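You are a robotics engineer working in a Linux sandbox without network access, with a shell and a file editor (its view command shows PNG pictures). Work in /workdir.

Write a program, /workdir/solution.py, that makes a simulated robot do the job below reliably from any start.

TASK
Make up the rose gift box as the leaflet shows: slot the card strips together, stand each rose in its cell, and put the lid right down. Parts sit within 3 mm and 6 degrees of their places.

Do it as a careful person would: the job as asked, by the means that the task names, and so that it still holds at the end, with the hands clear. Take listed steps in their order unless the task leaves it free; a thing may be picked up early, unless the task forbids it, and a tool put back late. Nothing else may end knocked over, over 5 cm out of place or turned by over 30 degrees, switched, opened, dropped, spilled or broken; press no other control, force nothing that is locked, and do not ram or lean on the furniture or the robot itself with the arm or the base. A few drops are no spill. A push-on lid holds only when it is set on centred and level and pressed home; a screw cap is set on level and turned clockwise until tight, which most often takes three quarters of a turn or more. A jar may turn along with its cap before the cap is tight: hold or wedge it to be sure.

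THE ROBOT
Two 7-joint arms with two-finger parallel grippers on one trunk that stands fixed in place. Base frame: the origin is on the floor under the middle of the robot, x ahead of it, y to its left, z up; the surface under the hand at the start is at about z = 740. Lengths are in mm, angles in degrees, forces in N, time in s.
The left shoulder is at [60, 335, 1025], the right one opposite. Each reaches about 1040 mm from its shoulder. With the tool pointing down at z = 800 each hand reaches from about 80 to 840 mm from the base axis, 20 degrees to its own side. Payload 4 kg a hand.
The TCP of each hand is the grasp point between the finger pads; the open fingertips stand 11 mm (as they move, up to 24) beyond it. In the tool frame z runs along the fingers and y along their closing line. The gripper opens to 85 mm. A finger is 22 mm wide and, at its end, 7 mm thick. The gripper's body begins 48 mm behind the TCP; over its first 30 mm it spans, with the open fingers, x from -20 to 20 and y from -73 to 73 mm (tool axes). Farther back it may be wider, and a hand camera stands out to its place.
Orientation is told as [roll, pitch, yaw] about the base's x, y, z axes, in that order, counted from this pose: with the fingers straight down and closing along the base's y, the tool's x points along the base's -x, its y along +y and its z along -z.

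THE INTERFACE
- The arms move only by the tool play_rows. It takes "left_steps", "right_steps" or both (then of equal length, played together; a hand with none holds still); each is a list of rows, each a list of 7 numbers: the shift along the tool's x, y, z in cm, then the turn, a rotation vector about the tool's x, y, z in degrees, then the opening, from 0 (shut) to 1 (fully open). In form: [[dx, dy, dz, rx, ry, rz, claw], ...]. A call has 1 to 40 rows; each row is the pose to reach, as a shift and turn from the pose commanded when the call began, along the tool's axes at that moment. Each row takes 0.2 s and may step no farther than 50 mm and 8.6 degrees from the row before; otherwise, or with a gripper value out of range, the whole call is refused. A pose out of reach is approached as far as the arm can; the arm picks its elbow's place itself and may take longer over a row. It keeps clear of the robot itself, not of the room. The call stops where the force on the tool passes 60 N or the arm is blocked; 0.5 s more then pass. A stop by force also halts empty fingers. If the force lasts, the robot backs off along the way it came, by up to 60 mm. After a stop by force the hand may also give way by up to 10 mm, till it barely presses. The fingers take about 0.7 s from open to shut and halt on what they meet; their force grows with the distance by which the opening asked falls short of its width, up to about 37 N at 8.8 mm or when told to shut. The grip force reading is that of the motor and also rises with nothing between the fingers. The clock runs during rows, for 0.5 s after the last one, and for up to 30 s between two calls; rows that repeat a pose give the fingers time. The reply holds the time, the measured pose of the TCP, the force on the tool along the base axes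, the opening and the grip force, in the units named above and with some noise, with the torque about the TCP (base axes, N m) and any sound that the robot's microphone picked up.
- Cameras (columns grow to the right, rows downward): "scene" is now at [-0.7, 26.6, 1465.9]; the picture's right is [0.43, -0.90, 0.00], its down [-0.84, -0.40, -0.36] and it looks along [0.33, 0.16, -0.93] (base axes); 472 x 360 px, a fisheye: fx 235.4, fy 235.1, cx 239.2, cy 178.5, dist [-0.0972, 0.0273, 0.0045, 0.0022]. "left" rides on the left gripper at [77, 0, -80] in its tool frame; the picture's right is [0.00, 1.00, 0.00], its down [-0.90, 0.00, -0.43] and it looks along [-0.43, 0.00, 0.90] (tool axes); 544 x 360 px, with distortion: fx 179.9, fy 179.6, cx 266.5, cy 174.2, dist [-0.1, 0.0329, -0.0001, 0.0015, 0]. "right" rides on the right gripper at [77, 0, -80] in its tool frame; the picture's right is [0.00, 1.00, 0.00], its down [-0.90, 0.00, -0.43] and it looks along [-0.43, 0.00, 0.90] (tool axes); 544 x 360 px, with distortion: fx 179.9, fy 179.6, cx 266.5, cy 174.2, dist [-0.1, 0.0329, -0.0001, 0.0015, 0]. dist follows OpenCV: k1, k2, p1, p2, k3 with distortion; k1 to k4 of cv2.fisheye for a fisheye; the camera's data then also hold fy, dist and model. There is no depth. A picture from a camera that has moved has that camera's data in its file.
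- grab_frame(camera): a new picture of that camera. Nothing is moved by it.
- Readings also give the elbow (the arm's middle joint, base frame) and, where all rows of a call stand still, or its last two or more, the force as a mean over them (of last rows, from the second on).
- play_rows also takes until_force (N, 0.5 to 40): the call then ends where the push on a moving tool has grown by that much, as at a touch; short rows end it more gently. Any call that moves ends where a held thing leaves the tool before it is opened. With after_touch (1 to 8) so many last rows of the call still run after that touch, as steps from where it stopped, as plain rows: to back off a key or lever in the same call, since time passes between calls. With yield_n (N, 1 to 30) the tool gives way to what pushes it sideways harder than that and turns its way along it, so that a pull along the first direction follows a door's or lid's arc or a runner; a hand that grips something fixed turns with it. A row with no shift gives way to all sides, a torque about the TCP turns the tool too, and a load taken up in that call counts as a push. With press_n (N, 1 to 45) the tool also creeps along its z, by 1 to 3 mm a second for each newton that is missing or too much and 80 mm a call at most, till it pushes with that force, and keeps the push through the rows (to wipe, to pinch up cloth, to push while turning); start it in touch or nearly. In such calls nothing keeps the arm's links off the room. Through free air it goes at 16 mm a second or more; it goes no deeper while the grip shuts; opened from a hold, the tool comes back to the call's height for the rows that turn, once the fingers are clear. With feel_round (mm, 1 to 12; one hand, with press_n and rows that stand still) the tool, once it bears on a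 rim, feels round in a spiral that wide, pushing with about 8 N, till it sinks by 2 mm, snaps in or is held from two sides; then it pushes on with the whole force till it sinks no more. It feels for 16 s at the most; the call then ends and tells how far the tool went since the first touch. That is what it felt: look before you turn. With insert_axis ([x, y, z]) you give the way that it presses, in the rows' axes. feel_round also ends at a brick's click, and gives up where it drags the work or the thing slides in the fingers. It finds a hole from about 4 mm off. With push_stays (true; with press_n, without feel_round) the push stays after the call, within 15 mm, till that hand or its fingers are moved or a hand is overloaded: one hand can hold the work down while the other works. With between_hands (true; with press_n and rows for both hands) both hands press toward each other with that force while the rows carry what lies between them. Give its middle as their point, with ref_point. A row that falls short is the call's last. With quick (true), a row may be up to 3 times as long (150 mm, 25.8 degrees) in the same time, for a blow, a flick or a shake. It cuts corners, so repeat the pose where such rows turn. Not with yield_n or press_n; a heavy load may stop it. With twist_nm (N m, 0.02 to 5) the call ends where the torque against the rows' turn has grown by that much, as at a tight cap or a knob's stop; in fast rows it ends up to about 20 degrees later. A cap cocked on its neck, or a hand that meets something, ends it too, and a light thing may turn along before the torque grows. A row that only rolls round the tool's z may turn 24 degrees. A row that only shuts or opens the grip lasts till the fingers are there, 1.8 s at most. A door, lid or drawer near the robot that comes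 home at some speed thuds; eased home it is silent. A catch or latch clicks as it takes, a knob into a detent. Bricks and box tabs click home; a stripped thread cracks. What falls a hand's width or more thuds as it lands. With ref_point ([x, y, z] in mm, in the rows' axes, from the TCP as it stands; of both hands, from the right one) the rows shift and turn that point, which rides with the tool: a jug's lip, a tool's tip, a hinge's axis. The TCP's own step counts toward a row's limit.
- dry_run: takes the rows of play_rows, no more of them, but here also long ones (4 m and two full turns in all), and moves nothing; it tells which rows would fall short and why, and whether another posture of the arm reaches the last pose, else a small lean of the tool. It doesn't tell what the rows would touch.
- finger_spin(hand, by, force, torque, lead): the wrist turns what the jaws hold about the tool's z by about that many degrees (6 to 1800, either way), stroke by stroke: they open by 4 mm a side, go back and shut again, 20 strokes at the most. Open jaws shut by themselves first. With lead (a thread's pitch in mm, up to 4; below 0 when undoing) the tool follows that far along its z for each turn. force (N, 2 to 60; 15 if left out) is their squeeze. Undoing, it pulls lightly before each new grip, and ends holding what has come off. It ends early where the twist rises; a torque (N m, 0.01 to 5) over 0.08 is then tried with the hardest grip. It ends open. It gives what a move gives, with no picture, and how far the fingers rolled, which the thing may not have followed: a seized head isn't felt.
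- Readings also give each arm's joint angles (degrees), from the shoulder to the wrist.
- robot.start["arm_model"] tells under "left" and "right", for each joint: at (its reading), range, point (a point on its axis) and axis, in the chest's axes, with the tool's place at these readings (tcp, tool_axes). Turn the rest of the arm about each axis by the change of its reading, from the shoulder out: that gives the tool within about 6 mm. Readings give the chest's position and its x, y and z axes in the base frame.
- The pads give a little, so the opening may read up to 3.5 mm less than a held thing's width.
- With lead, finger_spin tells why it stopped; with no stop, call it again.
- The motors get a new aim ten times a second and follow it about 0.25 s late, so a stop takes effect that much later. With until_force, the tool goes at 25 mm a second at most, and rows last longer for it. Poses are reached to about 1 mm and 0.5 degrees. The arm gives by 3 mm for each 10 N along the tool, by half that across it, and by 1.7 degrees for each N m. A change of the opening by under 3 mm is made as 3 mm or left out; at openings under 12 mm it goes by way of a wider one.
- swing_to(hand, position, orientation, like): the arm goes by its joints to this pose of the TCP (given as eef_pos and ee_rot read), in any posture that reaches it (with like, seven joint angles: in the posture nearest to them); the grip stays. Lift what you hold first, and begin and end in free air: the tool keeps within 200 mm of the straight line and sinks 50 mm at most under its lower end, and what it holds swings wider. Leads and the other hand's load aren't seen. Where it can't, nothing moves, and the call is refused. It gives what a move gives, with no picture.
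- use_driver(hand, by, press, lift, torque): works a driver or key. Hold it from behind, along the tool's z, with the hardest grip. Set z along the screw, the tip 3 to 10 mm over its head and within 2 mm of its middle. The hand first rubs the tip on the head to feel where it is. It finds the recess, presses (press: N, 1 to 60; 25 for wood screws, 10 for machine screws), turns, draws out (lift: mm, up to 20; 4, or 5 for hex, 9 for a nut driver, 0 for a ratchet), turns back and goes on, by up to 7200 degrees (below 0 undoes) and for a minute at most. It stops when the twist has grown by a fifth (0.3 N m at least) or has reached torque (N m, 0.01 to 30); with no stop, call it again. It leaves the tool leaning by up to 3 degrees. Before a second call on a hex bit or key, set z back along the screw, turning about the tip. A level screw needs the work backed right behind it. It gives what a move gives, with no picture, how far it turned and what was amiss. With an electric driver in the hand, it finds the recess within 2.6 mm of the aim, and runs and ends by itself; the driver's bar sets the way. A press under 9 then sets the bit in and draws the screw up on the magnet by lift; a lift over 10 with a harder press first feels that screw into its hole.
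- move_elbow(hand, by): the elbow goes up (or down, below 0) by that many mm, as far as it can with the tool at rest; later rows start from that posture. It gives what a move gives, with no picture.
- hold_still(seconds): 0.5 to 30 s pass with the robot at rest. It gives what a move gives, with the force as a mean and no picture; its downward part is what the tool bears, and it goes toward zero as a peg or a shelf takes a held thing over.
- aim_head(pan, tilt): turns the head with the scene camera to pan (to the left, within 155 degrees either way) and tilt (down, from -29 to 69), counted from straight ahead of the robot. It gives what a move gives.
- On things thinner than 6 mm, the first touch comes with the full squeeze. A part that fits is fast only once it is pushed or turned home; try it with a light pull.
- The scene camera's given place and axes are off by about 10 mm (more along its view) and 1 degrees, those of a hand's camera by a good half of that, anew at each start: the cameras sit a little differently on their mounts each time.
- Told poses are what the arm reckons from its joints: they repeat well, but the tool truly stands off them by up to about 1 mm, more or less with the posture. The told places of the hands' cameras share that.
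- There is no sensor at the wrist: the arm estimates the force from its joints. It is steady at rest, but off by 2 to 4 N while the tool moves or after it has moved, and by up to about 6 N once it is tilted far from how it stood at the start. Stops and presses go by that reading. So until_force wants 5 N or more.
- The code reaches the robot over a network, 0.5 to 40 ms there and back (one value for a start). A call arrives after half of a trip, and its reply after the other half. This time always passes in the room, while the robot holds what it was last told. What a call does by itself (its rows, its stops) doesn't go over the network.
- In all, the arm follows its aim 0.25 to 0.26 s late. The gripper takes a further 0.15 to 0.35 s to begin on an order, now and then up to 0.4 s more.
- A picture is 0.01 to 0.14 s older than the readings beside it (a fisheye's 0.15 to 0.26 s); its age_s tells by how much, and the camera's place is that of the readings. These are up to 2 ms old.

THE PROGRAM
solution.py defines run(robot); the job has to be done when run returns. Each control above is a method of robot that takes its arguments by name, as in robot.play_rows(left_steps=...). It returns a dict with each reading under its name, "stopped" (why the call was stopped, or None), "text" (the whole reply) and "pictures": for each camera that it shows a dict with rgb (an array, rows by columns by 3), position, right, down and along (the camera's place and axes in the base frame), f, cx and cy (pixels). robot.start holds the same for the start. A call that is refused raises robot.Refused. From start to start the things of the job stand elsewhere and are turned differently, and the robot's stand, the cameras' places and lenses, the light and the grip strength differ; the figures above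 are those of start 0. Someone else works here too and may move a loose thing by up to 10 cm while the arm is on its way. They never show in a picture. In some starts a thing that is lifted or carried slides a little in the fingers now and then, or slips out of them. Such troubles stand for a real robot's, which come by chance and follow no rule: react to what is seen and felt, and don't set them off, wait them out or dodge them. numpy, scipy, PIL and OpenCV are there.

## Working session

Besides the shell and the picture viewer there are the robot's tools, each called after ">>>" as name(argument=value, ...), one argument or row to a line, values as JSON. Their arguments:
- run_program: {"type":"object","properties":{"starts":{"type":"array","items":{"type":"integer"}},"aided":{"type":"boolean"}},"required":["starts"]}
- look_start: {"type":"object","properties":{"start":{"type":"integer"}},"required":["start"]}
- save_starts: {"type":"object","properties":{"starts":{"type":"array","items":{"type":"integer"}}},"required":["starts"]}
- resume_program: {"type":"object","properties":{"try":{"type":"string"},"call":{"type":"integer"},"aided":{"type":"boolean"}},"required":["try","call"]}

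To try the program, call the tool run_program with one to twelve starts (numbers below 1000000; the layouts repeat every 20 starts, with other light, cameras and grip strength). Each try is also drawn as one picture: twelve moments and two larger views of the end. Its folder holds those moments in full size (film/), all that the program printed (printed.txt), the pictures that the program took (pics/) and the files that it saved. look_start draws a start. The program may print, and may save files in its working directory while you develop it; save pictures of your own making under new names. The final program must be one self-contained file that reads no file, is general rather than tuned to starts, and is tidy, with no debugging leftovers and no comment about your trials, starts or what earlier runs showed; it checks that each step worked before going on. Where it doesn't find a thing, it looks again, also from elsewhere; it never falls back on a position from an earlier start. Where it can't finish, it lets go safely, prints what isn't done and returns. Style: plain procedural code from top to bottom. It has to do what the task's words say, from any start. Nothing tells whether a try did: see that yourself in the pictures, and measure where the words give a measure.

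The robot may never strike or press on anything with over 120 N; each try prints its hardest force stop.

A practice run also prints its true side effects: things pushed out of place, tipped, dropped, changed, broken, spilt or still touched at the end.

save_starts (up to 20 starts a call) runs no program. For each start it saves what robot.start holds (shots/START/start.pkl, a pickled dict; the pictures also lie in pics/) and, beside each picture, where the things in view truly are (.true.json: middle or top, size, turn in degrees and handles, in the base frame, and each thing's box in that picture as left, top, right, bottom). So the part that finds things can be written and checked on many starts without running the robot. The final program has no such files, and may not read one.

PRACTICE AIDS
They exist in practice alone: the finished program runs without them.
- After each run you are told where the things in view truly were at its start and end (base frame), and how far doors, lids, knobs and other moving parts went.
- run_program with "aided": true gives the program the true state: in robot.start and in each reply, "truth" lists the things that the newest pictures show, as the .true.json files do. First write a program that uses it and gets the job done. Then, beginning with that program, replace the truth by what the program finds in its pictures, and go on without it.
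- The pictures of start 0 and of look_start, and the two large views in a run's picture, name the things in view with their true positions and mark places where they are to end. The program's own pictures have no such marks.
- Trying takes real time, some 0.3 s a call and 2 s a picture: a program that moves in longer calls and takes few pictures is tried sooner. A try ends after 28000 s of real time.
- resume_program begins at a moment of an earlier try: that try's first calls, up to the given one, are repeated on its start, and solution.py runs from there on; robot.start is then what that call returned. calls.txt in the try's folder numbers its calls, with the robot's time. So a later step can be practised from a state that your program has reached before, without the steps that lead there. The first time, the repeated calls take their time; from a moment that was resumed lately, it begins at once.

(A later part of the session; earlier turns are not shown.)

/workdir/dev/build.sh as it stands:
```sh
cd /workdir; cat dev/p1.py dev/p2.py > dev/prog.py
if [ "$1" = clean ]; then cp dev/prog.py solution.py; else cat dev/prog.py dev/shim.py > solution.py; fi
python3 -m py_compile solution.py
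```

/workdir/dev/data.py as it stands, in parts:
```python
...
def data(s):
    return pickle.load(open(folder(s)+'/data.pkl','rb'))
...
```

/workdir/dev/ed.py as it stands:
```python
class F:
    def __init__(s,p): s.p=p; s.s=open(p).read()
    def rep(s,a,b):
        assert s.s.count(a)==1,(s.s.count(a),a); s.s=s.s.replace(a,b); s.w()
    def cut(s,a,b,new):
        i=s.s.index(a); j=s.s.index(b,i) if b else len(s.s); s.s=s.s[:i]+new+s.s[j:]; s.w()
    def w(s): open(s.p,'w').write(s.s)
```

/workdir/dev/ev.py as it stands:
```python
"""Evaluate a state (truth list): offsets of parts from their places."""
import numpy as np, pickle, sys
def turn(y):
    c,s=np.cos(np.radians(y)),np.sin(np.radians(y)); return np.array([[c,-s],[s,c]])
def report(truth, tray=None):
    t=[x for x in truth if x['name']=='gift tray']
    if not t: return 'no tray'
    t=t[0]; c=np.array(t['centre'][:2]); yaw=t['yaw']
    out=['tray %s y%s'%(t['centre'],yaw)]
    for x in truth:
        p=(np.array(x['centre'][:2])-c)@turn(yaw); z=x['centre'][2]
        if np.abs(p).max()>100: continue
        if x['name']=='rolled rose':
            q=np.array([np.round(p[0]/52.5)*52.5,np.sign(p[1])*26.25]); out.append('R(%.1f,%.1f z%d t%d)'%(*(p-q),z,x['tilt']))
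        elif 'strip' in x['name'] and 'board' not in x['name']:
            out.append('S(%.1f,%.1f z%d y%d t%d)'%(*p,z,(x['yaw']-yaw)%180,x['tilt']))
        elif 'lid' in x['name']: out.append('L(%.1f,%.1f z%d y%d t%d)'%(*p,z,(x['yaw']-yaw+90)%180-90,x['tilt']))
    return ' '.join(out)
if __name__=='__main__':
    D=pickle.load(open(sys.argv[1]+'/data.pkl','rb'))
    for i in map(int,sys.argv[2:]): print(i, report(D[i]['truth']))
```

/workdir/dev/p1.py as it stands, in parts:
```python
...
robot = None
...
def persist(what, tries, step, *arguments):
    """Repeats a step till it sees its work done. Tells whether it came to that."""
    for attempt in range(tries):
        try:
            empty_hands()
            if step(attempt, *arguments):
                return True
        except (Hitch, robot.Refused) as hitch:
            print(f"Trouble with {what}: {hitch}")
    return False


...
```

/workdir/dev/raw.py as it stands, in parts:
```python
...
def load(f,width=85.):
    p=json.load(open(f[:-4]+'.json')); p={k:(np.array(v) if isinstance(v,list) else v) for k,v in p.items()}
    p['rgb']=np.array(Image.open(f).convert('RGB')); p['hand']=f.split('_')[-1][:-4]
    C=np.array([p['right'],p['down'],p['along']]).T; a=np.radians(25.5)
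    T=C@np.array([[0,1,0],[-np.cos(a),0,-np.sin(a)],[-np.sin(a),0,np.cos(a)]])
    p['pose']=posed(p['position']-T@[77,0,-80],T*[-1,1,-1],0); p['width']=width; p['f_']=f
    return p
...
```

>>> run_program(
  starts=[148,210,311,412,513,614,715,816,917,1018,1119,1204],
  aided=true,
)

```text
start 148: the program ran to its end; ended at 648 s after 431 calls; force stops 0; side effects: none; picture: runs/030_start148/film.png
truly, at the start (base frame, mm): gift tray middle [555.0, 12.0, 755.0], turned -168.0 degrees; long card strip middle [438.0, 293.0, 757.0], turned -105.0 degrees; short card strip middle [399.0, 303.0, 757.0], turned -105.0 degrees; short card strip middle [361.0, 314.0, 757.0], turned -105.0 degrees; rolled rose middle [633.0, -222.0, 761.0], turned 82.0 degrees; rolled rose middle [437.0, -165.0, 774.0], turned -93.0 degrees; rolled rose middle [531.0, -224.0, 774.0], turned -106.0 degrees; rolled rose middle [398.0, -427.0, 760.0], turned -177.0 degrees; rolled rose middle [565.0, -317.0, 774.0], turned -156.0 degrees; rolled rose middle [433.0, -241.0, 774.0], turned -93.0 degrees; clear lid middle [604.0, 309.0, 788.0], turned 10.0 degrees; gift rose board middle [483.0, -244.0, 747.0], turned -93.0 degrees; card strip board middle [467.0, 285.0, 747.0], turned -105.0 degrees
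truly, at the end (base frame, mm): gift tray middle [555.0, 11.0, 755.0], turned -169.0 degrees; long card strip middle [556.0, 11.0, 757.0], turned -169.0 degrees; short card strip middle [530.0, 6.0, 757.0], turned -79.0 degrees; short card strip middle [581.0, 16.0, 757.0], turned -79.0 degrees; rolled rose middle [612.0, -5.0, 764.0], turned 135.0 degrees; rolled rose middle [561.0, -15.0, 764.0], turned -111.0 degrees; rolled rose middle [509.0, -25.0, 764.0], turned -113.0 degrees; rolled rose middle [601.0, 46.0, 764.0], turned -155.0 degrees; rolled rose middle [551.0, 36.0, 764.0], turned -151.0 degrees; rolled rose middle [499.0, 27.0, 764.0], turned -101.0 degrees; clear lid middle [555.0, 11.0, 779.0], turned -169.0 degrees; card strip board middle [467.0, 285.0, 747.0], turned -105.0 degrees; gift rose board middle [483.0, -244.0, 747.0], turned -93.0 degrees; satin petal box middle [360.0, -655.0, 755.0], turned -91.0 degrees; hair clip box middle [460.0, -655.0, 756.0], turned -90.0 degrees; shipping label middle [565.0, -700.0, 815.0], turned -90.0 degrees
The gift box is made up.

start 210: the program ran to its end; ended at 750 s after 471 calls; force stops 0; side effects: none; picture: runs/030_start210/film.png
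truly, at the start (base frame, mm): gift tray middle [593.0, 21.0, 755.0], turned 97.0 degrees; long card strip middle [553.0, 319.0, 757.0], turned -88.0 degrees; short card strip middle [513.0, 317.0, 757.0], turned -88.0 degrees; short card strip middle [473.0, 316.0, 757.0], turned -88.0 degrees; rolled rose middle [615.0, -119.0, 760.0], turned 79.0 degrees; rolled rose middle [512.0, -172.0, 774.0], turned 175.0 degrees; rolled rose middle [643.0, -259.0, 774.0], turned -91.0 degrees; rolled rose middle [553.0, -418.0, 760.0], turned -124.0 degrees; rolled rose middle [643.0, -335.0, 774.0], turned -91.0 degrees; rolled rose middle [566.0, -268.0, 774.0], turned -90.0 degrees; clear lid middle [717.0, 359.0, 786.0], turned 76.0 degrees; gift rose board middle [593.0, -258.0, 747.0], turned -91.0 degrees; card strip board middle [583.0, 320.0, 747.0], turned -88.0 degrees
truly, at the end (base frame, mm): gift tray middle [593.0, 20.0, 755.0], turned 96.0 degrees; long card strip middle [593.0, 20.0, 757.0], turned -84.0 degrees; short card strip middle [597.0, -6.0, 757.0], turned -174.0 degrees; short card strip middle [591.0, 46.0, 757.0], turned -174.0 degrees; rolled rose middle [613.0, 75.0, 764.0], turned 148.0 degrees; rolled rose middle [567.0, 17.0, 764.0], turned -84.0 degrees; rolled rose middle [563.0, 70.0, 764.0], turned -7.0 degrees; rolled rose middle [625.0, -29.0, 764.0], turned -23.0 degrees; rolled rose middle [619.0, 23.0, 764.0], turned 34.0 degrees; rolled rose middle [573.0, -34.0, 764.0], turned -7.0 degrees; clear lid middle [594.0, 20.0, 779.0], turned 96.0 degrees; card strip board middle [583.0, 320.0, 747.0], turned -88.0 degrees; gift rose board middle [593.0, -258.0, 747.0], turned -91.0 degrees; satin petal box middle [460.0, -655.0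, 755.0], turned -91.0 degrees; hair clip box middle [560.0, -655.0, 756.0], turned -90.0 degrees
Trouble with rose 2 (yellow): it has slipped out of the hand
Trouble with rose 5 (yellow): it has slipped out of the hand
The gift box is made up.

start 311: the program ran to its end; ended at 840 s after 520 calls; force stops 0; side effects: none; picture: runs/030_start311/film.png
truly, at the start (base frame, mm): gift tray middle [626.0, 61.0, 755.0], turned -136.0 degrees; long card strip middle [544.0, 381.0, 757.0], turned -92.0 degrees; short card strip middle [504.0, 382.0, 757.0], turned -92.0 degrees; short card strip middle [464.0, 383.0, 757.0], turned -92.0 degrees; rolled rose middle [744.0, -154.0, 760.0], turned 73.0 degrees; rolled rose middle [526.0, -50.0, 760.0], turned 169.0 degrees; rolled rose middle [636.0, -237.0, 774.0], turned -93.0 degrees; rolled rose middle [494.0, -342.0, 774.0], turned -118.0 degrees; rolled rose middle [654.0, -443.0, 763.0], turned -75.0 degrees; rolled rose middle [574.0, -227.0, 774.0], turned -21.0 degrees; clear lid middle [703.0, 414.0, 789.0], turned -17.0 degrees; card strip board middle [574.0, 380.0, 747.0], turned -92.0 degrees; gift rose board middle [586.0, -234.0, 747.0], turned -93.0 degrees
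truly, at the end (base frame, mm): gift tray middle [625.0, 61.0, 755.0], turned -136.0 degrees; long card strip middle [626.0, 61.0, 757.0], turned -136.0 degrees; short card strip middle [607.0, 43.0, 757.0], turned -46.0 degrees; short card strip middle [645.0, 79.0, 757.0], turned -46.0 degrees; rolled rose middle [680.0, 78.0, 764.0], turned 164.0 degrees; rolled rose middle [643.0, 43.0, 764.0], turned -180.0 degrees; rolled rose middle [606.0, 5.0, 764.0], turned -65.0 degrees; rolled rose middle [645.0, 116.0, 764.0], turned -90.0 degrees; rolled rose middle [608.0, 79.0, 764.0], turned 44.0 degrees; rolled rose middle [569.0, 43.0, 764.0], turned 50.0 degrees; clear lid middle [625.0, 61.0, 779.0], turned -136.0 degrees; card strip board middle [573.0, 380.0, 747.0], turned -92.0 degrees; satin petal box middle [460.0, -605.0, 755.0], turned -91.0 degrees; gift rose board middle [586.0, -234.0, 747.0], turned -93.0 degrees; hair clip box middle [560.0, -605.0, 756.0], turned -90.0 degrees; shipping label middle [665.0, -650.0, 815.0], turned -90.0 degrees
The gift box is made up.

start 412: the program ran to its end; ended at 711 s after 467 calls; force stops 0; side effects: none; picture: runs/030_start412/film.png
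truly, at the start (base frame, mm): gift tray middle [659.0, 11.0, 755.0], turned 178.0 degrees; long card strip middle [542.0, 341.0, 757.0], turned -90.0 degrees; short card strip middle [502.0, 341.0, 757.0], turned -90.0 degrees; short card strip middle [462.0, 341.0, 757.0], turned -90.0 degrees; rolled rose middle [653.0, -121.0, 774.0], turned -22.0 degrees; rolled rose middle [539.0, -132.0, 774.0], turned -80.0 degrees; rolled rose middle [594.0, -208.0, 774.0], turned 82.0 degrees; rolled rose middle [556.0, -280.0, 774.0], turned 20.0 degrees; rolled rose middle [653.0, -381.0, 760.0], turned 161.0 degrees; rolled rose middle [520.0, -199.0, 774.0], turned -98.0 degrees; clear lid middle [720.0, 392.0, 787.0], turned -145.0 degrees; gift rose board middle [569.0, -206.0, 747.0], turned -98.0 degrees; card strip board middle [572.0, 341.0, 747.0], turned -90.0 degrees; satin petal box middle [460.0, -605.0, 755.0], turned -91.0 degrees; hair clip box middle [560.0, -605.0, 756.0], turned -90.0 degrees
truly, at the end (base frame, mm): gift tray middle [660.0, 10.0, 755.0], turned 178.0 degrees; long card strip middle [660.0, 10.0, 757.0], turned -2.0 degrees; short card strip middle [685.0, 9.0, 757.0], turned -93.0 degrees; short card strip middle [634.0, 11.0, 757.0], turned -92.0 degrees; rolled rose middle [711.0, -18.0, 764.0], turned -48.0 degrees; rolled rose middle [659.0, -16.0, 764.0], turned -112.0 degrees; rolled rose middle [606.0, -15.0, 764.0], turned 62.0 degrees; rolled rose middle [713.0, 34.0, 764.0], turned -2.0 degrees; rolled rose middle [661.0, 36.0, 764.0], turned 157.0 degrees; rolled rose middle [608.0, 39.0, 764.0], turned -166.0 degrees; clear lid middle [660.0, 10.0, 779.0], turned 177.0 degrees; card strip board middle [571.0,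 341.0, 747.0], turned -90.0 degrees; satin petal box middle [460.0, -605.0, 755.0], turned -91.0 degrees; gift rose board middle [569.0, -206.0, 747.0], turned -98.0 degrees; hair clip box middle [560.0, -605.0, 756.0], turned -90.0 degrees; shipping label middle [665.0, -650.0, 815.0], turned -90.0 degrees
Trouble with card strip 1: it has slipped out of the hand
The gift box is made up.

start 513: the program ran to its end; ended at 708 s after 469 calls; force stops 0; side effects: none; picture: runs/030_start513/film.png
truly, at the start (base frame, mm): gift tray middle [451.0, -111.0, 755.0], turned 18.0 degrees; long card strip middle [398.0, 210.0, 757.0], turned -98.0 degrees; short card strip middle [359.0, 216.0, 757.0], turned -98.0 degrees; short card strip middle [319.0, 221.0, 757.0], turned -98.0 degrees; rolled rose middle [642.0, -331.0, 763.0], turned -51.0 degrees; rolled rose middle [397.0, -291.0, 774.0], turned 118.0 degrees; rolled rose middle [456.0, -389.0, 774.0], turned -106.0 degrees; rolled rose middle [348.0, -504.0, 760.0], turned 138.0 degrees; rolled rose middle [539.0, -453.0, 761.0], turned 106.0 degrees; rolled rose middle [392.0, -381.0, 774.0], turned -87.0 degrees; clear lid middle [565.0, 245.0, 786.0], turned 147.0 degrees; gift rose board middle [408.0, -375.0, 747.0], turned -106.0 degrees; card strip board middle [428.0, 206.0, 747.0], turned -98.0 degrees; gift box leaflet middle [729.0, -126.0, 873.0], turned -83.0 degrees
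truly, at the end (base frame, mm): gift tray middle [452.0, -112.0, 755.0], turned 18.0 degrees; long card strip middle [452.0, -112.0, 757.0], turned -162.0 degrees; short card strip middle [476.0, -104.0, 757.0], turned -72.0 degrees; short card strip middle [427.0, -120.0, 757.0], turned -72.0 degrees; rolled rose middle [511.0, -120.0, 764.0], turned -72.0 degrees; rolled rose middle [460.0, -137.0, 764.0], turned 124.0 degrees; rolled rose middle [410.0, -153.0, 764.0], turned -94.0 degrees; rolled rose middle [493.0, -71.0, 764.0], turned -179.0 degrees; rolled rose middle [443.0, -87.0, 764.0], turned 132.0 degrees; rolled rose middle [394.0, -104.0, 764.0], turned -47.0 degrees; clear lid middle [452.0, -112.0, 779.0], turned 18.0 degrees; gift rose board middle [408.0, -375.0, 747.0], turned -106.0 degrees; card strip board middle [428.0, 206.0, 747.0], turned -98.0 degrees
Trouble with rose 4 (pink): the fingers didn't get hold of it
The gift box is made up.

start 614: the program ran to its end; ended at 653 s after 434 calls; force stops 0; side effects: none; picture: runs/030_start614/film.png
truly, at the start (base frame, mm): gift tray middle [516.0, 45.0, 755.0], turned -160.0 degrees; long card strip middle [430.0, 351.0, 757.0], turned -102.0 degrees; short card strip middle [391.0, 360.0, 757.0], turned -102.0 degrees; short card strip middle [351.0, 368.0, 757.0], turned -102.0 degrees; rolled rose middle [555.0, -105.0, 760.0], turned -150.0 degrees; rolled rose middle [478.0, -166.0, 760.0], turned -58.0 degrees; rolled rose middle [510.0, -320.0, 774.0], turned 118.0 degrees; rolled rose middle [429.0, -382.0, 774.0], turned 102.0 degrees; rolled rose middle [534.0, -456.0, 774.0], turned 152.0 degrees; rolled rose middle [441.0, -302.0, 774.0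], turned -115.0 degrees; clear lid middle [583.0, 331.0, 789.0], turned -22.0 degrees; gift rose board middle [487.0, -322.0, 747.0], turned -115.0 degrees; card strip board middle [459.0, 345.0, 747.0], turned -102.0 degrees; gift box leaflet middle [788.0, -23.0, 873.0], turned -84.0 degrees
truly, at the end (base frame, mm): gift tray middle [517.0, 43.0, 755.0], turned -160.0 degrees; long card strip middle [517.0, 43.0, 757.0], turned -160.0 degrees; short card strip middle [492.0, 34.0, 757.0], turned -69.0 degrees; short card strip middle [541.0, 52.0, 757.0], turned -70.0 degrees; rolled rose middle [575.0, 36.0, 764.0], turned -150.0 degrees; rolled rose middle [508.0, 68.0, 764.0], turned -67.0 degrees; rolled rose middle [477.0, 0.0, 764.0], turned 132.0 degrees; rolled rose middle [557.0, 86.0, 764.0], turned 125.0 degrees; rolled rose middle [526.0, 20.0, 764.0], turned -180.0 degrees; rolled rose middle [459.0, 49.0, 764.0], turned -70.0 degrees; clear lid middle [518.0, 43.0, 779.0], turned -160.0 degrees; card strip board middle [459.0, 345.0, 747.0], turned -102.0 degrees; gift rose board middle [487.0, -322.0, 747.0], turned -115.0 degrees; satin petal box middle [360.0, -655.0, 755.0], turned -91.0 degrees; hair clip box middle [460.0, -655.0, 756.0], turned -90.0 degrees; shipping label middle [565.0, -700.0, 815.0], turned -90.0 degrees
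Trouble with rose 6 (red): it doesn't show from close by
The gift box is made up.

start 715: the program ran to its end; ended at 818 s after 525 calls; force stops 0; side effects: none; picture: runs/030_start715/film.png
truly, at the start (base frame, mm): gift tray middle [514.0, 0.0, 755.0], turned 58.0 degrees; long card strip middle [415.0, 270.0, 757.0], turned -86.0 degrees; short card strip middle [376.0, 267.0, 757.0], turned -86.0 degrees; short card strip middle [336.0, 264.0, 757.0], turned -86.0 degrees; rolled rose middle [444.0, -100.0, 760.0], turned 85.0 degrees; rolled rose middle [390.0, -76.0, 761.0], turned -174.0 degrees; rolled rose middle [509.0, -284.0, 774.0], turned -85.0 degrees; rolled rose middle [421.0, -462.0, 760.0], turned 92.0 degrees; rolled rose middle [696.0, -363.0, 761.0], turned 61.0 degrees; rolled rose middle [430.0, -284.0, 774.0], turned -72.0 degrees; clear lid middle [555.0, 333.0, 789.0], turned 144.0 degrees; gift rose board middle [459.0, -289.0, 747.0], turned -85.0 degrees; card strip board middle [445.0, 272.0, 747.0], turned -86.0 degrees; gift box leaflet middle [776.0, -33.0, 873.0], turned -79.0 degrees
truly, at the end (base frame, mm): gift tray middle [515.0, -1.0, 755.0], turned 58.0 degrees; long card strip middle [515.0, -1.0, 757.0], turned -122.0 degrees; short card strip middle [529.0, 21.0, 757.0], turned -32.0 degrees; short card strip middle [501.0, -23.0, 757.0], turned -32.0 degrees; rolled rose middle [565.0, 29.0, 764.0], turned -54.0 degrees; rolled rose middle [537.0, -15.0, 764.0], turned 80.0 degrees; rolled rose middle [510.0, -59.0, 764.0], turned -38.0 degrees; rolled rose middle [521.0, 57.0, 764.0], turned 165.0 degrees; rolled rose middle [494.0, 13.0, 764.0], turned -122.0 degrees;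 rolled rose middle [465.0, -32.0, 764.0], turned -28.0 degrees; clear lid middle [516.0, -1.0, 779.0], turned 58.0 degrees; gift rose board middle [459.0, -289.0, 747.0], turned -85.0 degrees; card strip board middle [445.0, 272.0, 747.0], turned -86.0 degrees; satin petal box middle [360.0, -705.0, 755.0], turned -91.0 degrees; hair clip box middle [460.0, -705.0, 756.0], turned -90.0 degrees
The gift box is made up.

start 816: the program ran to its end; ended at 816 s after 536 calls; force stops 0; side effects: none; picture: runs/030_start816/film.png
truly, at the start (base frame, mm): gift tray middle [508.0, 26.0, 755.0], turned -4.0 degrees; long card strip middle [392.0, 277.0, 757.0], turned -79.0 degrees; short card strip middle [352.0, 269.0, 757.0], turned -79.0 degrees; short card strip middle [313.0, 261.0, 757.0], turned -79.0 degrees; rolled rose middle [508.0, -54.0, 760.0], turned 123.0 degrees; rolled rose middle [368.0, -107.0, 760.0], turned -180.0 degrees; rolled rose middle [482.0, -269.0, 774.0], turned -91.0 degrees; rolled rose middle [354.0, -347.0, 774.0], turned -124.0 degrees; rolled rose middle [571.0, -332.0, 774.0], turned 37.0 degrees; rolled rose middle [411.0, -274.0, 774.0], turned -92.0 degrees; clear lid middle [494.0, 214.0, 789.0], turned 91.0 degrees; gift rose board middle [461.0, -275.0, 747.0], turned -92.0 degrees; card strip board middle [421.0, 283.0, 747.0], turned -79.0 degrees; gift box leaflet middle [728.0, 69.0, 873.0], turned -91.0 degrees
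truly, at the end (base frame, mm): gift tray middle [507.0, 25.0, 755.0], turned -4.0 degrees; long card strip middle [507.0, 25.0, 757.0], turned -4.0 degrees; short card strip middle [533.0, 23.0, 757.0], turned -94.0 degrees; short card strip middle [481.0, 27.0, 757.0], turned -94.0 degrees; rolled rose middle [558.0, -6.0, 764.0], turned 78.0 degrees; rolled rose middle [506.0, -1.0, 764.0], turned 144.0 degrees; rolled rose middle [454.0, 2.0, 764.0], turned -109.0 degrees; rolled rose middle [562.0, 48.0, 764.0], turned -131.0 degrees; rolled rose middle [509.0, 51.0, 764.0], turned 28.0 degrees; rolled rose middle [458.0, 54.0, 764.0], turned -94.0 degrees; clear lid middle [508.0, 25.0, 779.0], turned 176.0 degrees; card strip board middle [420.0, 283.0, 747.0], turned -79.0 degrees; gift rose board middle [461.0, -275.0, 747.0], turned -92.0 degrees; hair clip box middle [410.0, -655.0, 756.0], turned -90.0 degrees; satin petal box middle [310.0, -655.0, 755.0], turned -91.0 degrees; shipping label middle [515.0, -700.0, 815.0], turned -90.0 degrees
Trouble with rose 5 (yellow): the fingers didn't get hold of it
Trouble with the lid: it has slipped out of the hand
The gift box is made up.

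start 917: the program ran to its end; ended at 842 s after 532 calls; force stops 0; side effects: none; picture: runs/030_start917/film.png
truly, at the start (base frame, mm): gift tray middle [531.0, -9.0, 755.0], turned -108.0 degrees; long card strip middle [445.0, 271.0, 757.0], turned -101.0 degrees; short card strip middle [406.0, 279.0, 757.0], turned -101.0 degrees; short card strip middle [367.0, 287.0, 757.0], turned -101.0 degrees; rolled rose middle [513.0, -234.0, 774.0], turned 142.0 degrees; rolled rose middle [405.0, -215.0, 761.0], turned 168.0 degrees; rolled rose middle [503.0, -354.0, 774.0], turned 169.0 degrees; rolled rose middle [404.0, -538.0, 760.0], turned -67.0 degrees; rolled rose middle [520.0, -415.0, 774.0], turned -175.0 degrees; rolled rose middle [443.0, -346.0, 774.0], turned -88.0 degrees; clear lid middle [590.0, 343.0, 786.0], turned 16.0 degrees; card strip board middle [475.0, 265.0, 747.0], turned -101.0 degrees; gift rose board middle [493.0, -345.0, 747.0], turned -88.0 degrees; gift box leaflet middle [822.0, -47.0, 873.0], turned -107.0 degrees
truly, at the end (base frame, mm): gift tray middle [531.0, -10.0, 755.0], turned -108.0 degrees; long card strip middle [531.0, -10.0, 757.0], turned -108.0 degrees; short card strip middle [522.0, -35.0, 757.0], turned -18.0 degrees; short card strip middle [538.0, 14.0, 757.0], turned -18.0 degrees; rolled rose middle [572.0, 33.0, 764.0], turned -164.0 degrees; rolled rose middle [506.0, -3.0, 764.0], turned -145.0 degrees; rolled rose middle [522.0, 49.0, 764.0], turned -148.0 degrees; rolled rose middle [539.0, -68.0, 764.0], turned 4.0 degrees; rolled rose middle [555.0, -17.0, 764.0], turned -98.0 degrees; rolled rose middle [489.0, -50.0, 764.0], turned 15.0 degrees; clear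 lid middle [531.0, -9.0, 779.0], turned -108.0 degrees; gift rose board middle [493.0, -345.0, 747.0], turned -88.0 degrees; card strip board middle [472.0, 266.0, 747.0], turned -101.0 degrees; satin petal box middle [360.0, -705.0, 755.0], turned -91.0 degrees; hair clip box middle [460.0, -705.0, 756.0], turned -90.0 degrees
Trouble with the lid: it has slipped out of the hand
Trouble with the lid: it has slipped out of the hand
The gift box is made up.

start 1018: the program ran to its end; ended at 633 s after 416 calls; force stops 0; side effects: none; picture: runs/030_start1018/film.png
truly, at the start (base frame, mm): gift tray middle [629.0, -27.0, 755.0], turned -155.0 degrees; long card strip middle [530.0, 273.0, 757.0], turned -84.0 degrees; short card strip middle [490.0, 268.0, 757.0], turned -84.0 degrees; short card strip middle [450.0, 264.0, 757.0], turned -84.0 degrees; rolled rose middle [671.0, -229.0, 774.0], turned 162.0 degrees; rolled rose middle [479.0, -246.0, 774.0], turned -38.0 degrees; rolled rose middle [595.0, -306.0, 774.0], turned -115.0 degrees; rolled rose middle [536.0, -406.0, 774.0], turned 85.0 degrees; rolled rose middle [640.0, -429.0, 760.0], turned 167.0 degrees; rolled rose middle [524.0, -332.0, 774.0], turned -41.0 degrees; clear lid middle [679.0, 361.0, 785.0], turned 95.0 degrees; card strip board middle [560.0, 276.0, 747.0], turned -84.0 degrees; gift rose board middle [552.0, -305.0, 747.0], turned -82.0 degrees
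truly, at the end (base frame, mm): gift tray middle [629.0, -27.0, 755.0], turned -155.0 degrees; long card strip middle [629.0, -27.0, 757.0], turned -155.0 degrees; short card strip middle [653.0, -16.0, 757.0], turned -65.0 degrees; short card strip middle [606.0, -38.0, 757.0], turned -65.0 degrees; rolled rose middle [688.0, -29.0, 764.0], turned 172.0 degrees; rolled rose middle [641.0, -51.0, 764.0], turned -20.0 degrees; rolled rose middle [593.0, -74.0, 764.0], turned -98.0 degrees; rolled rose middle [666.0, 18.0, 764.0], turned 115.0 degrees; rolled rose middle [618.0, -4.0, 764.0], turned -163.0 degrees; rolled rose middle [571.0, -25.0, 764.0], turned -20.0 degrees; clear lid middle [630.0, -27.0, 779.0], turned 25.0 degrees; gift rose board middle [552.0, -305.0, 747.0], turned -82.0 degrees; card strip board middle [559.0, 276.0, 747.0], turned -84.0 degrees; satin petal box middle [460.0, -705.0, 755.0], turned -91.0 degrees
The gift box is made up.

start 1119: the program ran to its end; ended at 687 s after 454 calls; force stops 0; side effects: none; picture: runs/030_start1119/film.png
truly, at the start (base frame, mm): gift tray middle [450.0, 50.0, 755.0], turned -157.0 degrees; long card strip middle [438.0, 325.0, 757.0], turned -93.0 degrees; short card strip middle [398.0, 327.0, 757.0], turned -93.0 degrees; short card strip middle [358.0, 329.0, 757.0], turned -93.0 degrees; rolled rose middle [627.0, -162.0, 760.0], turned 117.0 degrees; rolled rose middle [450.0, -120.0, 760.0], turned 16.0 degrees; rolled rose middle [489.0, -262.0, 774.0], turned 44.0 degrees; rolled rose middle [445.0, -346.0, 774.0], turned -12.0 degrees; rolled rose middle [592.0, -320.0, 774.0], turned -38.0 degrees; rolled rose middle [425.0, -255.0, 774.0], turned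 -92.0 degrees; clear lid middle [579.0, 375.0, 789.0], turned -25.0 degrees; gift rose board middle [475.0, -256.0, 747.0], turned -92.0 degrees; card strip board middle [468.0, 324.0, 747.0], turned -93.0 degrees
truly, at the end (base frame, mm): gift tray middle [449.0, 48.0, 755.0], turned -157.0 degrees; long card strip middle [449.0, 48.0, 757.0], turned -157.0 degrees; short card strip middle [473.0, 58.0, 757.0], turned -67.0 degrees; short card strip middle [425.0, 38.0, 757.0], turned -67.0 degrees; rolled rose middle [508.0, 45.0, 764.0], turned 117.0 degrees; rolled rose middle [439.0, 71.0, 764.0], turned 3.0 degrees; rolled rose middle [411.0, 4.0, 764.0], turned 52.0 degrees; rolled rose middle [487.0, 94.0, 764.0], turned 8.0 degrees; rolled rose middle [460.0, 24.0, 764.0], turned -22.0 degrees; rolled rose middle [390.0, 52.0, 764.0], turned -45.0 degrees; clear lid middle [449.0, 48.0, 779.0], turned -157.0 degrees; card strip board middle [467.0, 324.0, 747.0], turned -93.0 degrees; gift rose board middle [475.0, -256.0, 747.0], turned -92.0 degrees; satin petal box middle [360.0, -605.0, 755.0], turned -91.0 degrees; hair clip box middle [460.0, -605.0, 756.0], turned -90.0 degrees; shipping label middle [565.0, -650.0, 815.0], turned -90.0 degrees
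Trouble with the lid: it has slipped out of the hand
The gift box is made up.

start 1204: the program ran to its end; ended at 1088 s after 649 calls; force stops 0; side effects: none; picture: runs/030_start1204/film.png
truly, at the start (base frame, mm): gift tray middle [663.0, 151.0, 755.0], turned -58.0 degrees; long card strip middle [545.0, 446.0, 757.0], turned -109.0 degrees; short card strip middle [508.0, 459.0, 757.0], turned -109.0 degrees; short card strip middle [470.0, 471.0, 757.0], turned -109.0 degrees; rolled rose middle [740.0, -76.0, 760.0], turned 70.0 degrees; rolled rose middle [602.0, 4.0, 760.0], turned 175.0 degrees; rolled rose middle [620.0, -130.0, 774.0], turned -92.0 degrees; rolled rose middle [565.0, -317.0, 760.0], turned -48.0 degrees; rolled rose middle [769.0, -177.0, 760.0], turned 61.0 degrees; rolled rose middle [520.0, -127.0, 774.0], turned -92.0 degrees; clear lid middle [715.0, 432.0, 785.0], turned -96.0 degrees; card strip board middle [574.0, 436.0, 747.0], turned -109.0 degrees; gift rose board middle [570.0, -129.0, 747.0], turned -92.0 degrees
truly, at the end (base frame, mm): gift tray middle [662.0, 155.0, 755.0], turned -58.0 degrees; long card strip middle [662.0, 155.0, 757.0], turned -58.0 degrees; short card strip middle [648.0, 177.0, 757.0], turned -148.0 degrees; short card strip middle [675.0, 133.0, 757.0], turned -148.0 degrees; rolled rose middle [667.0, 96.0, 764.0], turned -148.0 degrees; rolled rose middle [684.0, 169.0, 764.0], turned -110.0 degrees; rolled rose middle [712.0, 124.0, 764.0], turned -12.0 degrees; rolled rose middle [612.0, 185.0, 764.0], turned 78.0 degrees; rolled rose middle [639.0, 141.0, 764.0], turned -81.0 degrees; rolled rose middle [657.0, 213.0, 764.0], turned -10.0 degrees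; clear lid middle [662.0, 155.0, 779.0], turned -58.0 degrees; satin petal box middle [460.0, -555.0, 755.0], turned -91.0 degrees; card strip board middle [574.0, 436.0, 747.0], turned -109.0 degrees; hair clip box middle [560.0, -555.0, 756.0], turned -90.0 degrees; shipping label middle [665.0, -600.0, 815.0], turned -90.0 degrees; gift rose board middle [570.0, -129.0, 747.0], turned -92.0 degrees
The gift box is made up.
```

```bash
cd /workdir && python3 - <<'E'
import glob,pickle,re,sys,numpy as np
sys.path.insert(0,'dev')
from ev import report
for d in sorted(glob.glob('runs/030_start*')):
    D=pickle.load(open(d+'/data.pkl','rb'))
    last=[p for p in D if p['truth'] and any(t['name']=='gift tray' for t in p['truth'])]
    s=report(last[-1]['truth'])
    R=np.array(re.findall(r'R\((\S+),(\S+) z(\d+) t(\d+)\)',s),float); L=re.findall(r'L\(.*',s)
    S=np.array(re.findall(r'S\((\S+),(\S+) z(\d+) y(\d+) t(\d+)\)',s),float)
    print(d[9:],len(R),'rose %.1f'%np.hypot(R[:,0],R[:,1]).max(),'tilt',R[:,3].max(),'strip %.1f'%np.hypot(np.minimum(abs(S[:,0]),abs(abs(S[:,0])-26.25)),S[:,1]).max(),S[:,4].max(),L)
E
for a in "513 3" "816 4" "614 5"; do set -- $a; echo "--- $1"; awk "/== fill_cell 0 $2 /,/== fill_cell 2 $2 /" runs/030_start$1/log.txt | grep "spot_roses\|fit_rose\|MISS\|HITCH\|plan_grasp\|==" | cut -c1-170 | head -12; done
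```

```text
start1018 6 rose 1.1 tilt 0.0 strip 0.8 0.0 ['L(-0.9,0.4 z779 y0 t0)']
start1119 6 rose 1.3 tilt 0.0 strip 0.3 0.0 ['L(0.0,0.0 z779 y0 t0)']
start1204 6 rose 0.8 tilt 0.0 strip 1.0 0.0 ['L(0.0,0.0 z779 y0 t0)']
start148 6 rose 1.2 tilt 0.0 strip 1.0 0.0 ['L(0.0,0.0 z779 y0 t0)']
start210 6 rose 1.6 tilt 0.0 strip 1.3 0.0 ['L(-0.1,-1.0 z779 y0 t0)']
start311 6 rose 1.5 tilt 0.0 strip 1.1 0.0 ['L(0.0,0.0 z779 y0 t0)']
start412 6 rose 1.0 tilt 0.0 strip 1.3 0.0 ['L(0.0,0.0 z779 y-1 t0)']
start513 6 rose 1.2 tilt 0.0 strip 1.0 0.0 ['L(0.0,0.0 z779 y0 t0)']
start614 6 rose 1.7 tilt 0.0 strip 0.7 0.0 ['L(-0.9,0.3 z779 y0 t0)']
start715 6 rose 1.2 tilt 0.0 strip 0.2 0.0 ['L(0.5,-0.8 z779 y0 t0)']
start816 6 rose 1.7 tilt 0.0 strip 0.2 0.0 ['L(1.0,0.1 z779 y0 t0)']
start917 6 rose 2.0 tilt 0.0 strip 1.5 0.0 ['L(-1.0,-0.3 z779 y0 t0)']
--- 513
== fill_cell 0 3 t 418.3 calls 287
   spot_roses r386,-104(1.0) y437,-89(1.0) p488,-74(1.0) p455,-416(0.9) r629,-326(0.7)
   spot_roses r386,-104(1.0) y437,-89(1.0) p488,-74(1.0) y395,-290(1.0) p455,-392(1.0) r635,-329(0.9)
   fit_rose [[456.0, -389.3, 774.9], 0.0]
   plan_grasp -> [456.0, -389.3, 799.9, 0.0, 0.0, -137.8]
== fill_cell 1 3 t 447.3 calls 307
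   spot_roses r389,-107(1.0) y437,-89(1.0) p488,-74(1.0) r629,-326(0.7)
   spot_roses r389,-107(1.0) y437,-89(1.0) p362,-347(1.0) p488,-74(1.0) y395,-290(1.0) r638,-329(0.9)
   fit_rose [[365.4, -348.0, 774.5], 0.0]
   plan_grasp -> [365.4, -348.0, 799.5, 0.0, 0.0, -132.4]
== fill_cell 2 3 t 490.3 calls 339
--- 816
== fill_cell 0 4 t 466.1 calls 320
   spot_roses r452,54(1.0) y506,51(1.0) p563,45(1.0) p452,0(1.0) r506,-51(1.0)
   spot_roses r452,54(1.0) y506,51(1.0) p563,45(1.0) y368,-102(1.0) p452,0(1.0) r506,-51(1.0)
   fit_rose [[368.5, -106.3, 761.1], 0.0]
   plan_grasp -> [368.5, -106.3, 786.1, 0.0, 0.0, -93.5]
== fill_cell 1 4 t 497.1 calls 341
   spot_roses r452,54(1.0) y434,-120(1.0) y506,51(1.0) p563,51(1.0) p452,-3(1.0) r506,-54(1.0)
   spot_roses r452,54(1.0) y434,-120(1.0) y506,51(1.0) p563,51(1.0) p452,-3(1.0) r506,-54(1.0)
   fit_rose [[434.1, -124.7, 761.2], 0.0]
   plan_grasp -> [434.1, -124.7, 786.2, 0.0, 0.0, -100.7]
== fill_cell 2 4 t 541.8 calls 373
--- 614
== fill_cell 0 5 t 519.9 calls 352
   spot_roses r455,47(1.0) r551,-103(1.0) p470,-1(1.0) p557,83(1.0) y527,14(1.0) y506,74(0.9)
   spot_roses r455,47(1.0) r551,-103(1.0) p470,-1(1.0) p557,83(1.0) y527,14(1.0) y506,74(0.9)
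   fit_rose None
== fill_cell 1 5 t 540.0 calls 366
   spot_roses r452,47(1.0) p557,89(1.0) p470,-4(1.0) r593,-160(1.0) y530,14(0.9) y506,74(0.9)
   spot_roses r452,47(1.0) p557,89(1.0) p470,-4(1.0) r593,-160(1.0) y530,14(0.9) y506,74(0.9)
   fit_rose [[594.7, -162.2, 761.1], 0.0]
   plan_grasp -> [594.7, -162.2, 786.1, 0.0, 0.0, -112.1]
== fill_cell 2 5 t 588.0 calls 398
```

```bash
cd /workdir && python3 - <<'E'
import sys; sys.path.insert(0,'dev')
from ed import F
f=F('dev/p1.py')
f.rep('''        except (Hitch, robot.Refused) as hitch:
''','''        except (Hitch, robot.Refused, ValueError) as hitch:    # the last one from a fit that breaks down
''')
E
sh dev/build.sh clean; cp solution.py dev/prog_031.py; awk 'length>120' solution.py | wc -l; grep -c "open(\|truth\|dbg\|pickle" solution.py; md5sum solution.py; diff dev/prog_028.py solution.py | grep -c '^[<>]'
```

```text
0
0
500af8a3ee0e1726a16c2113751f0569  solution.py
50
```

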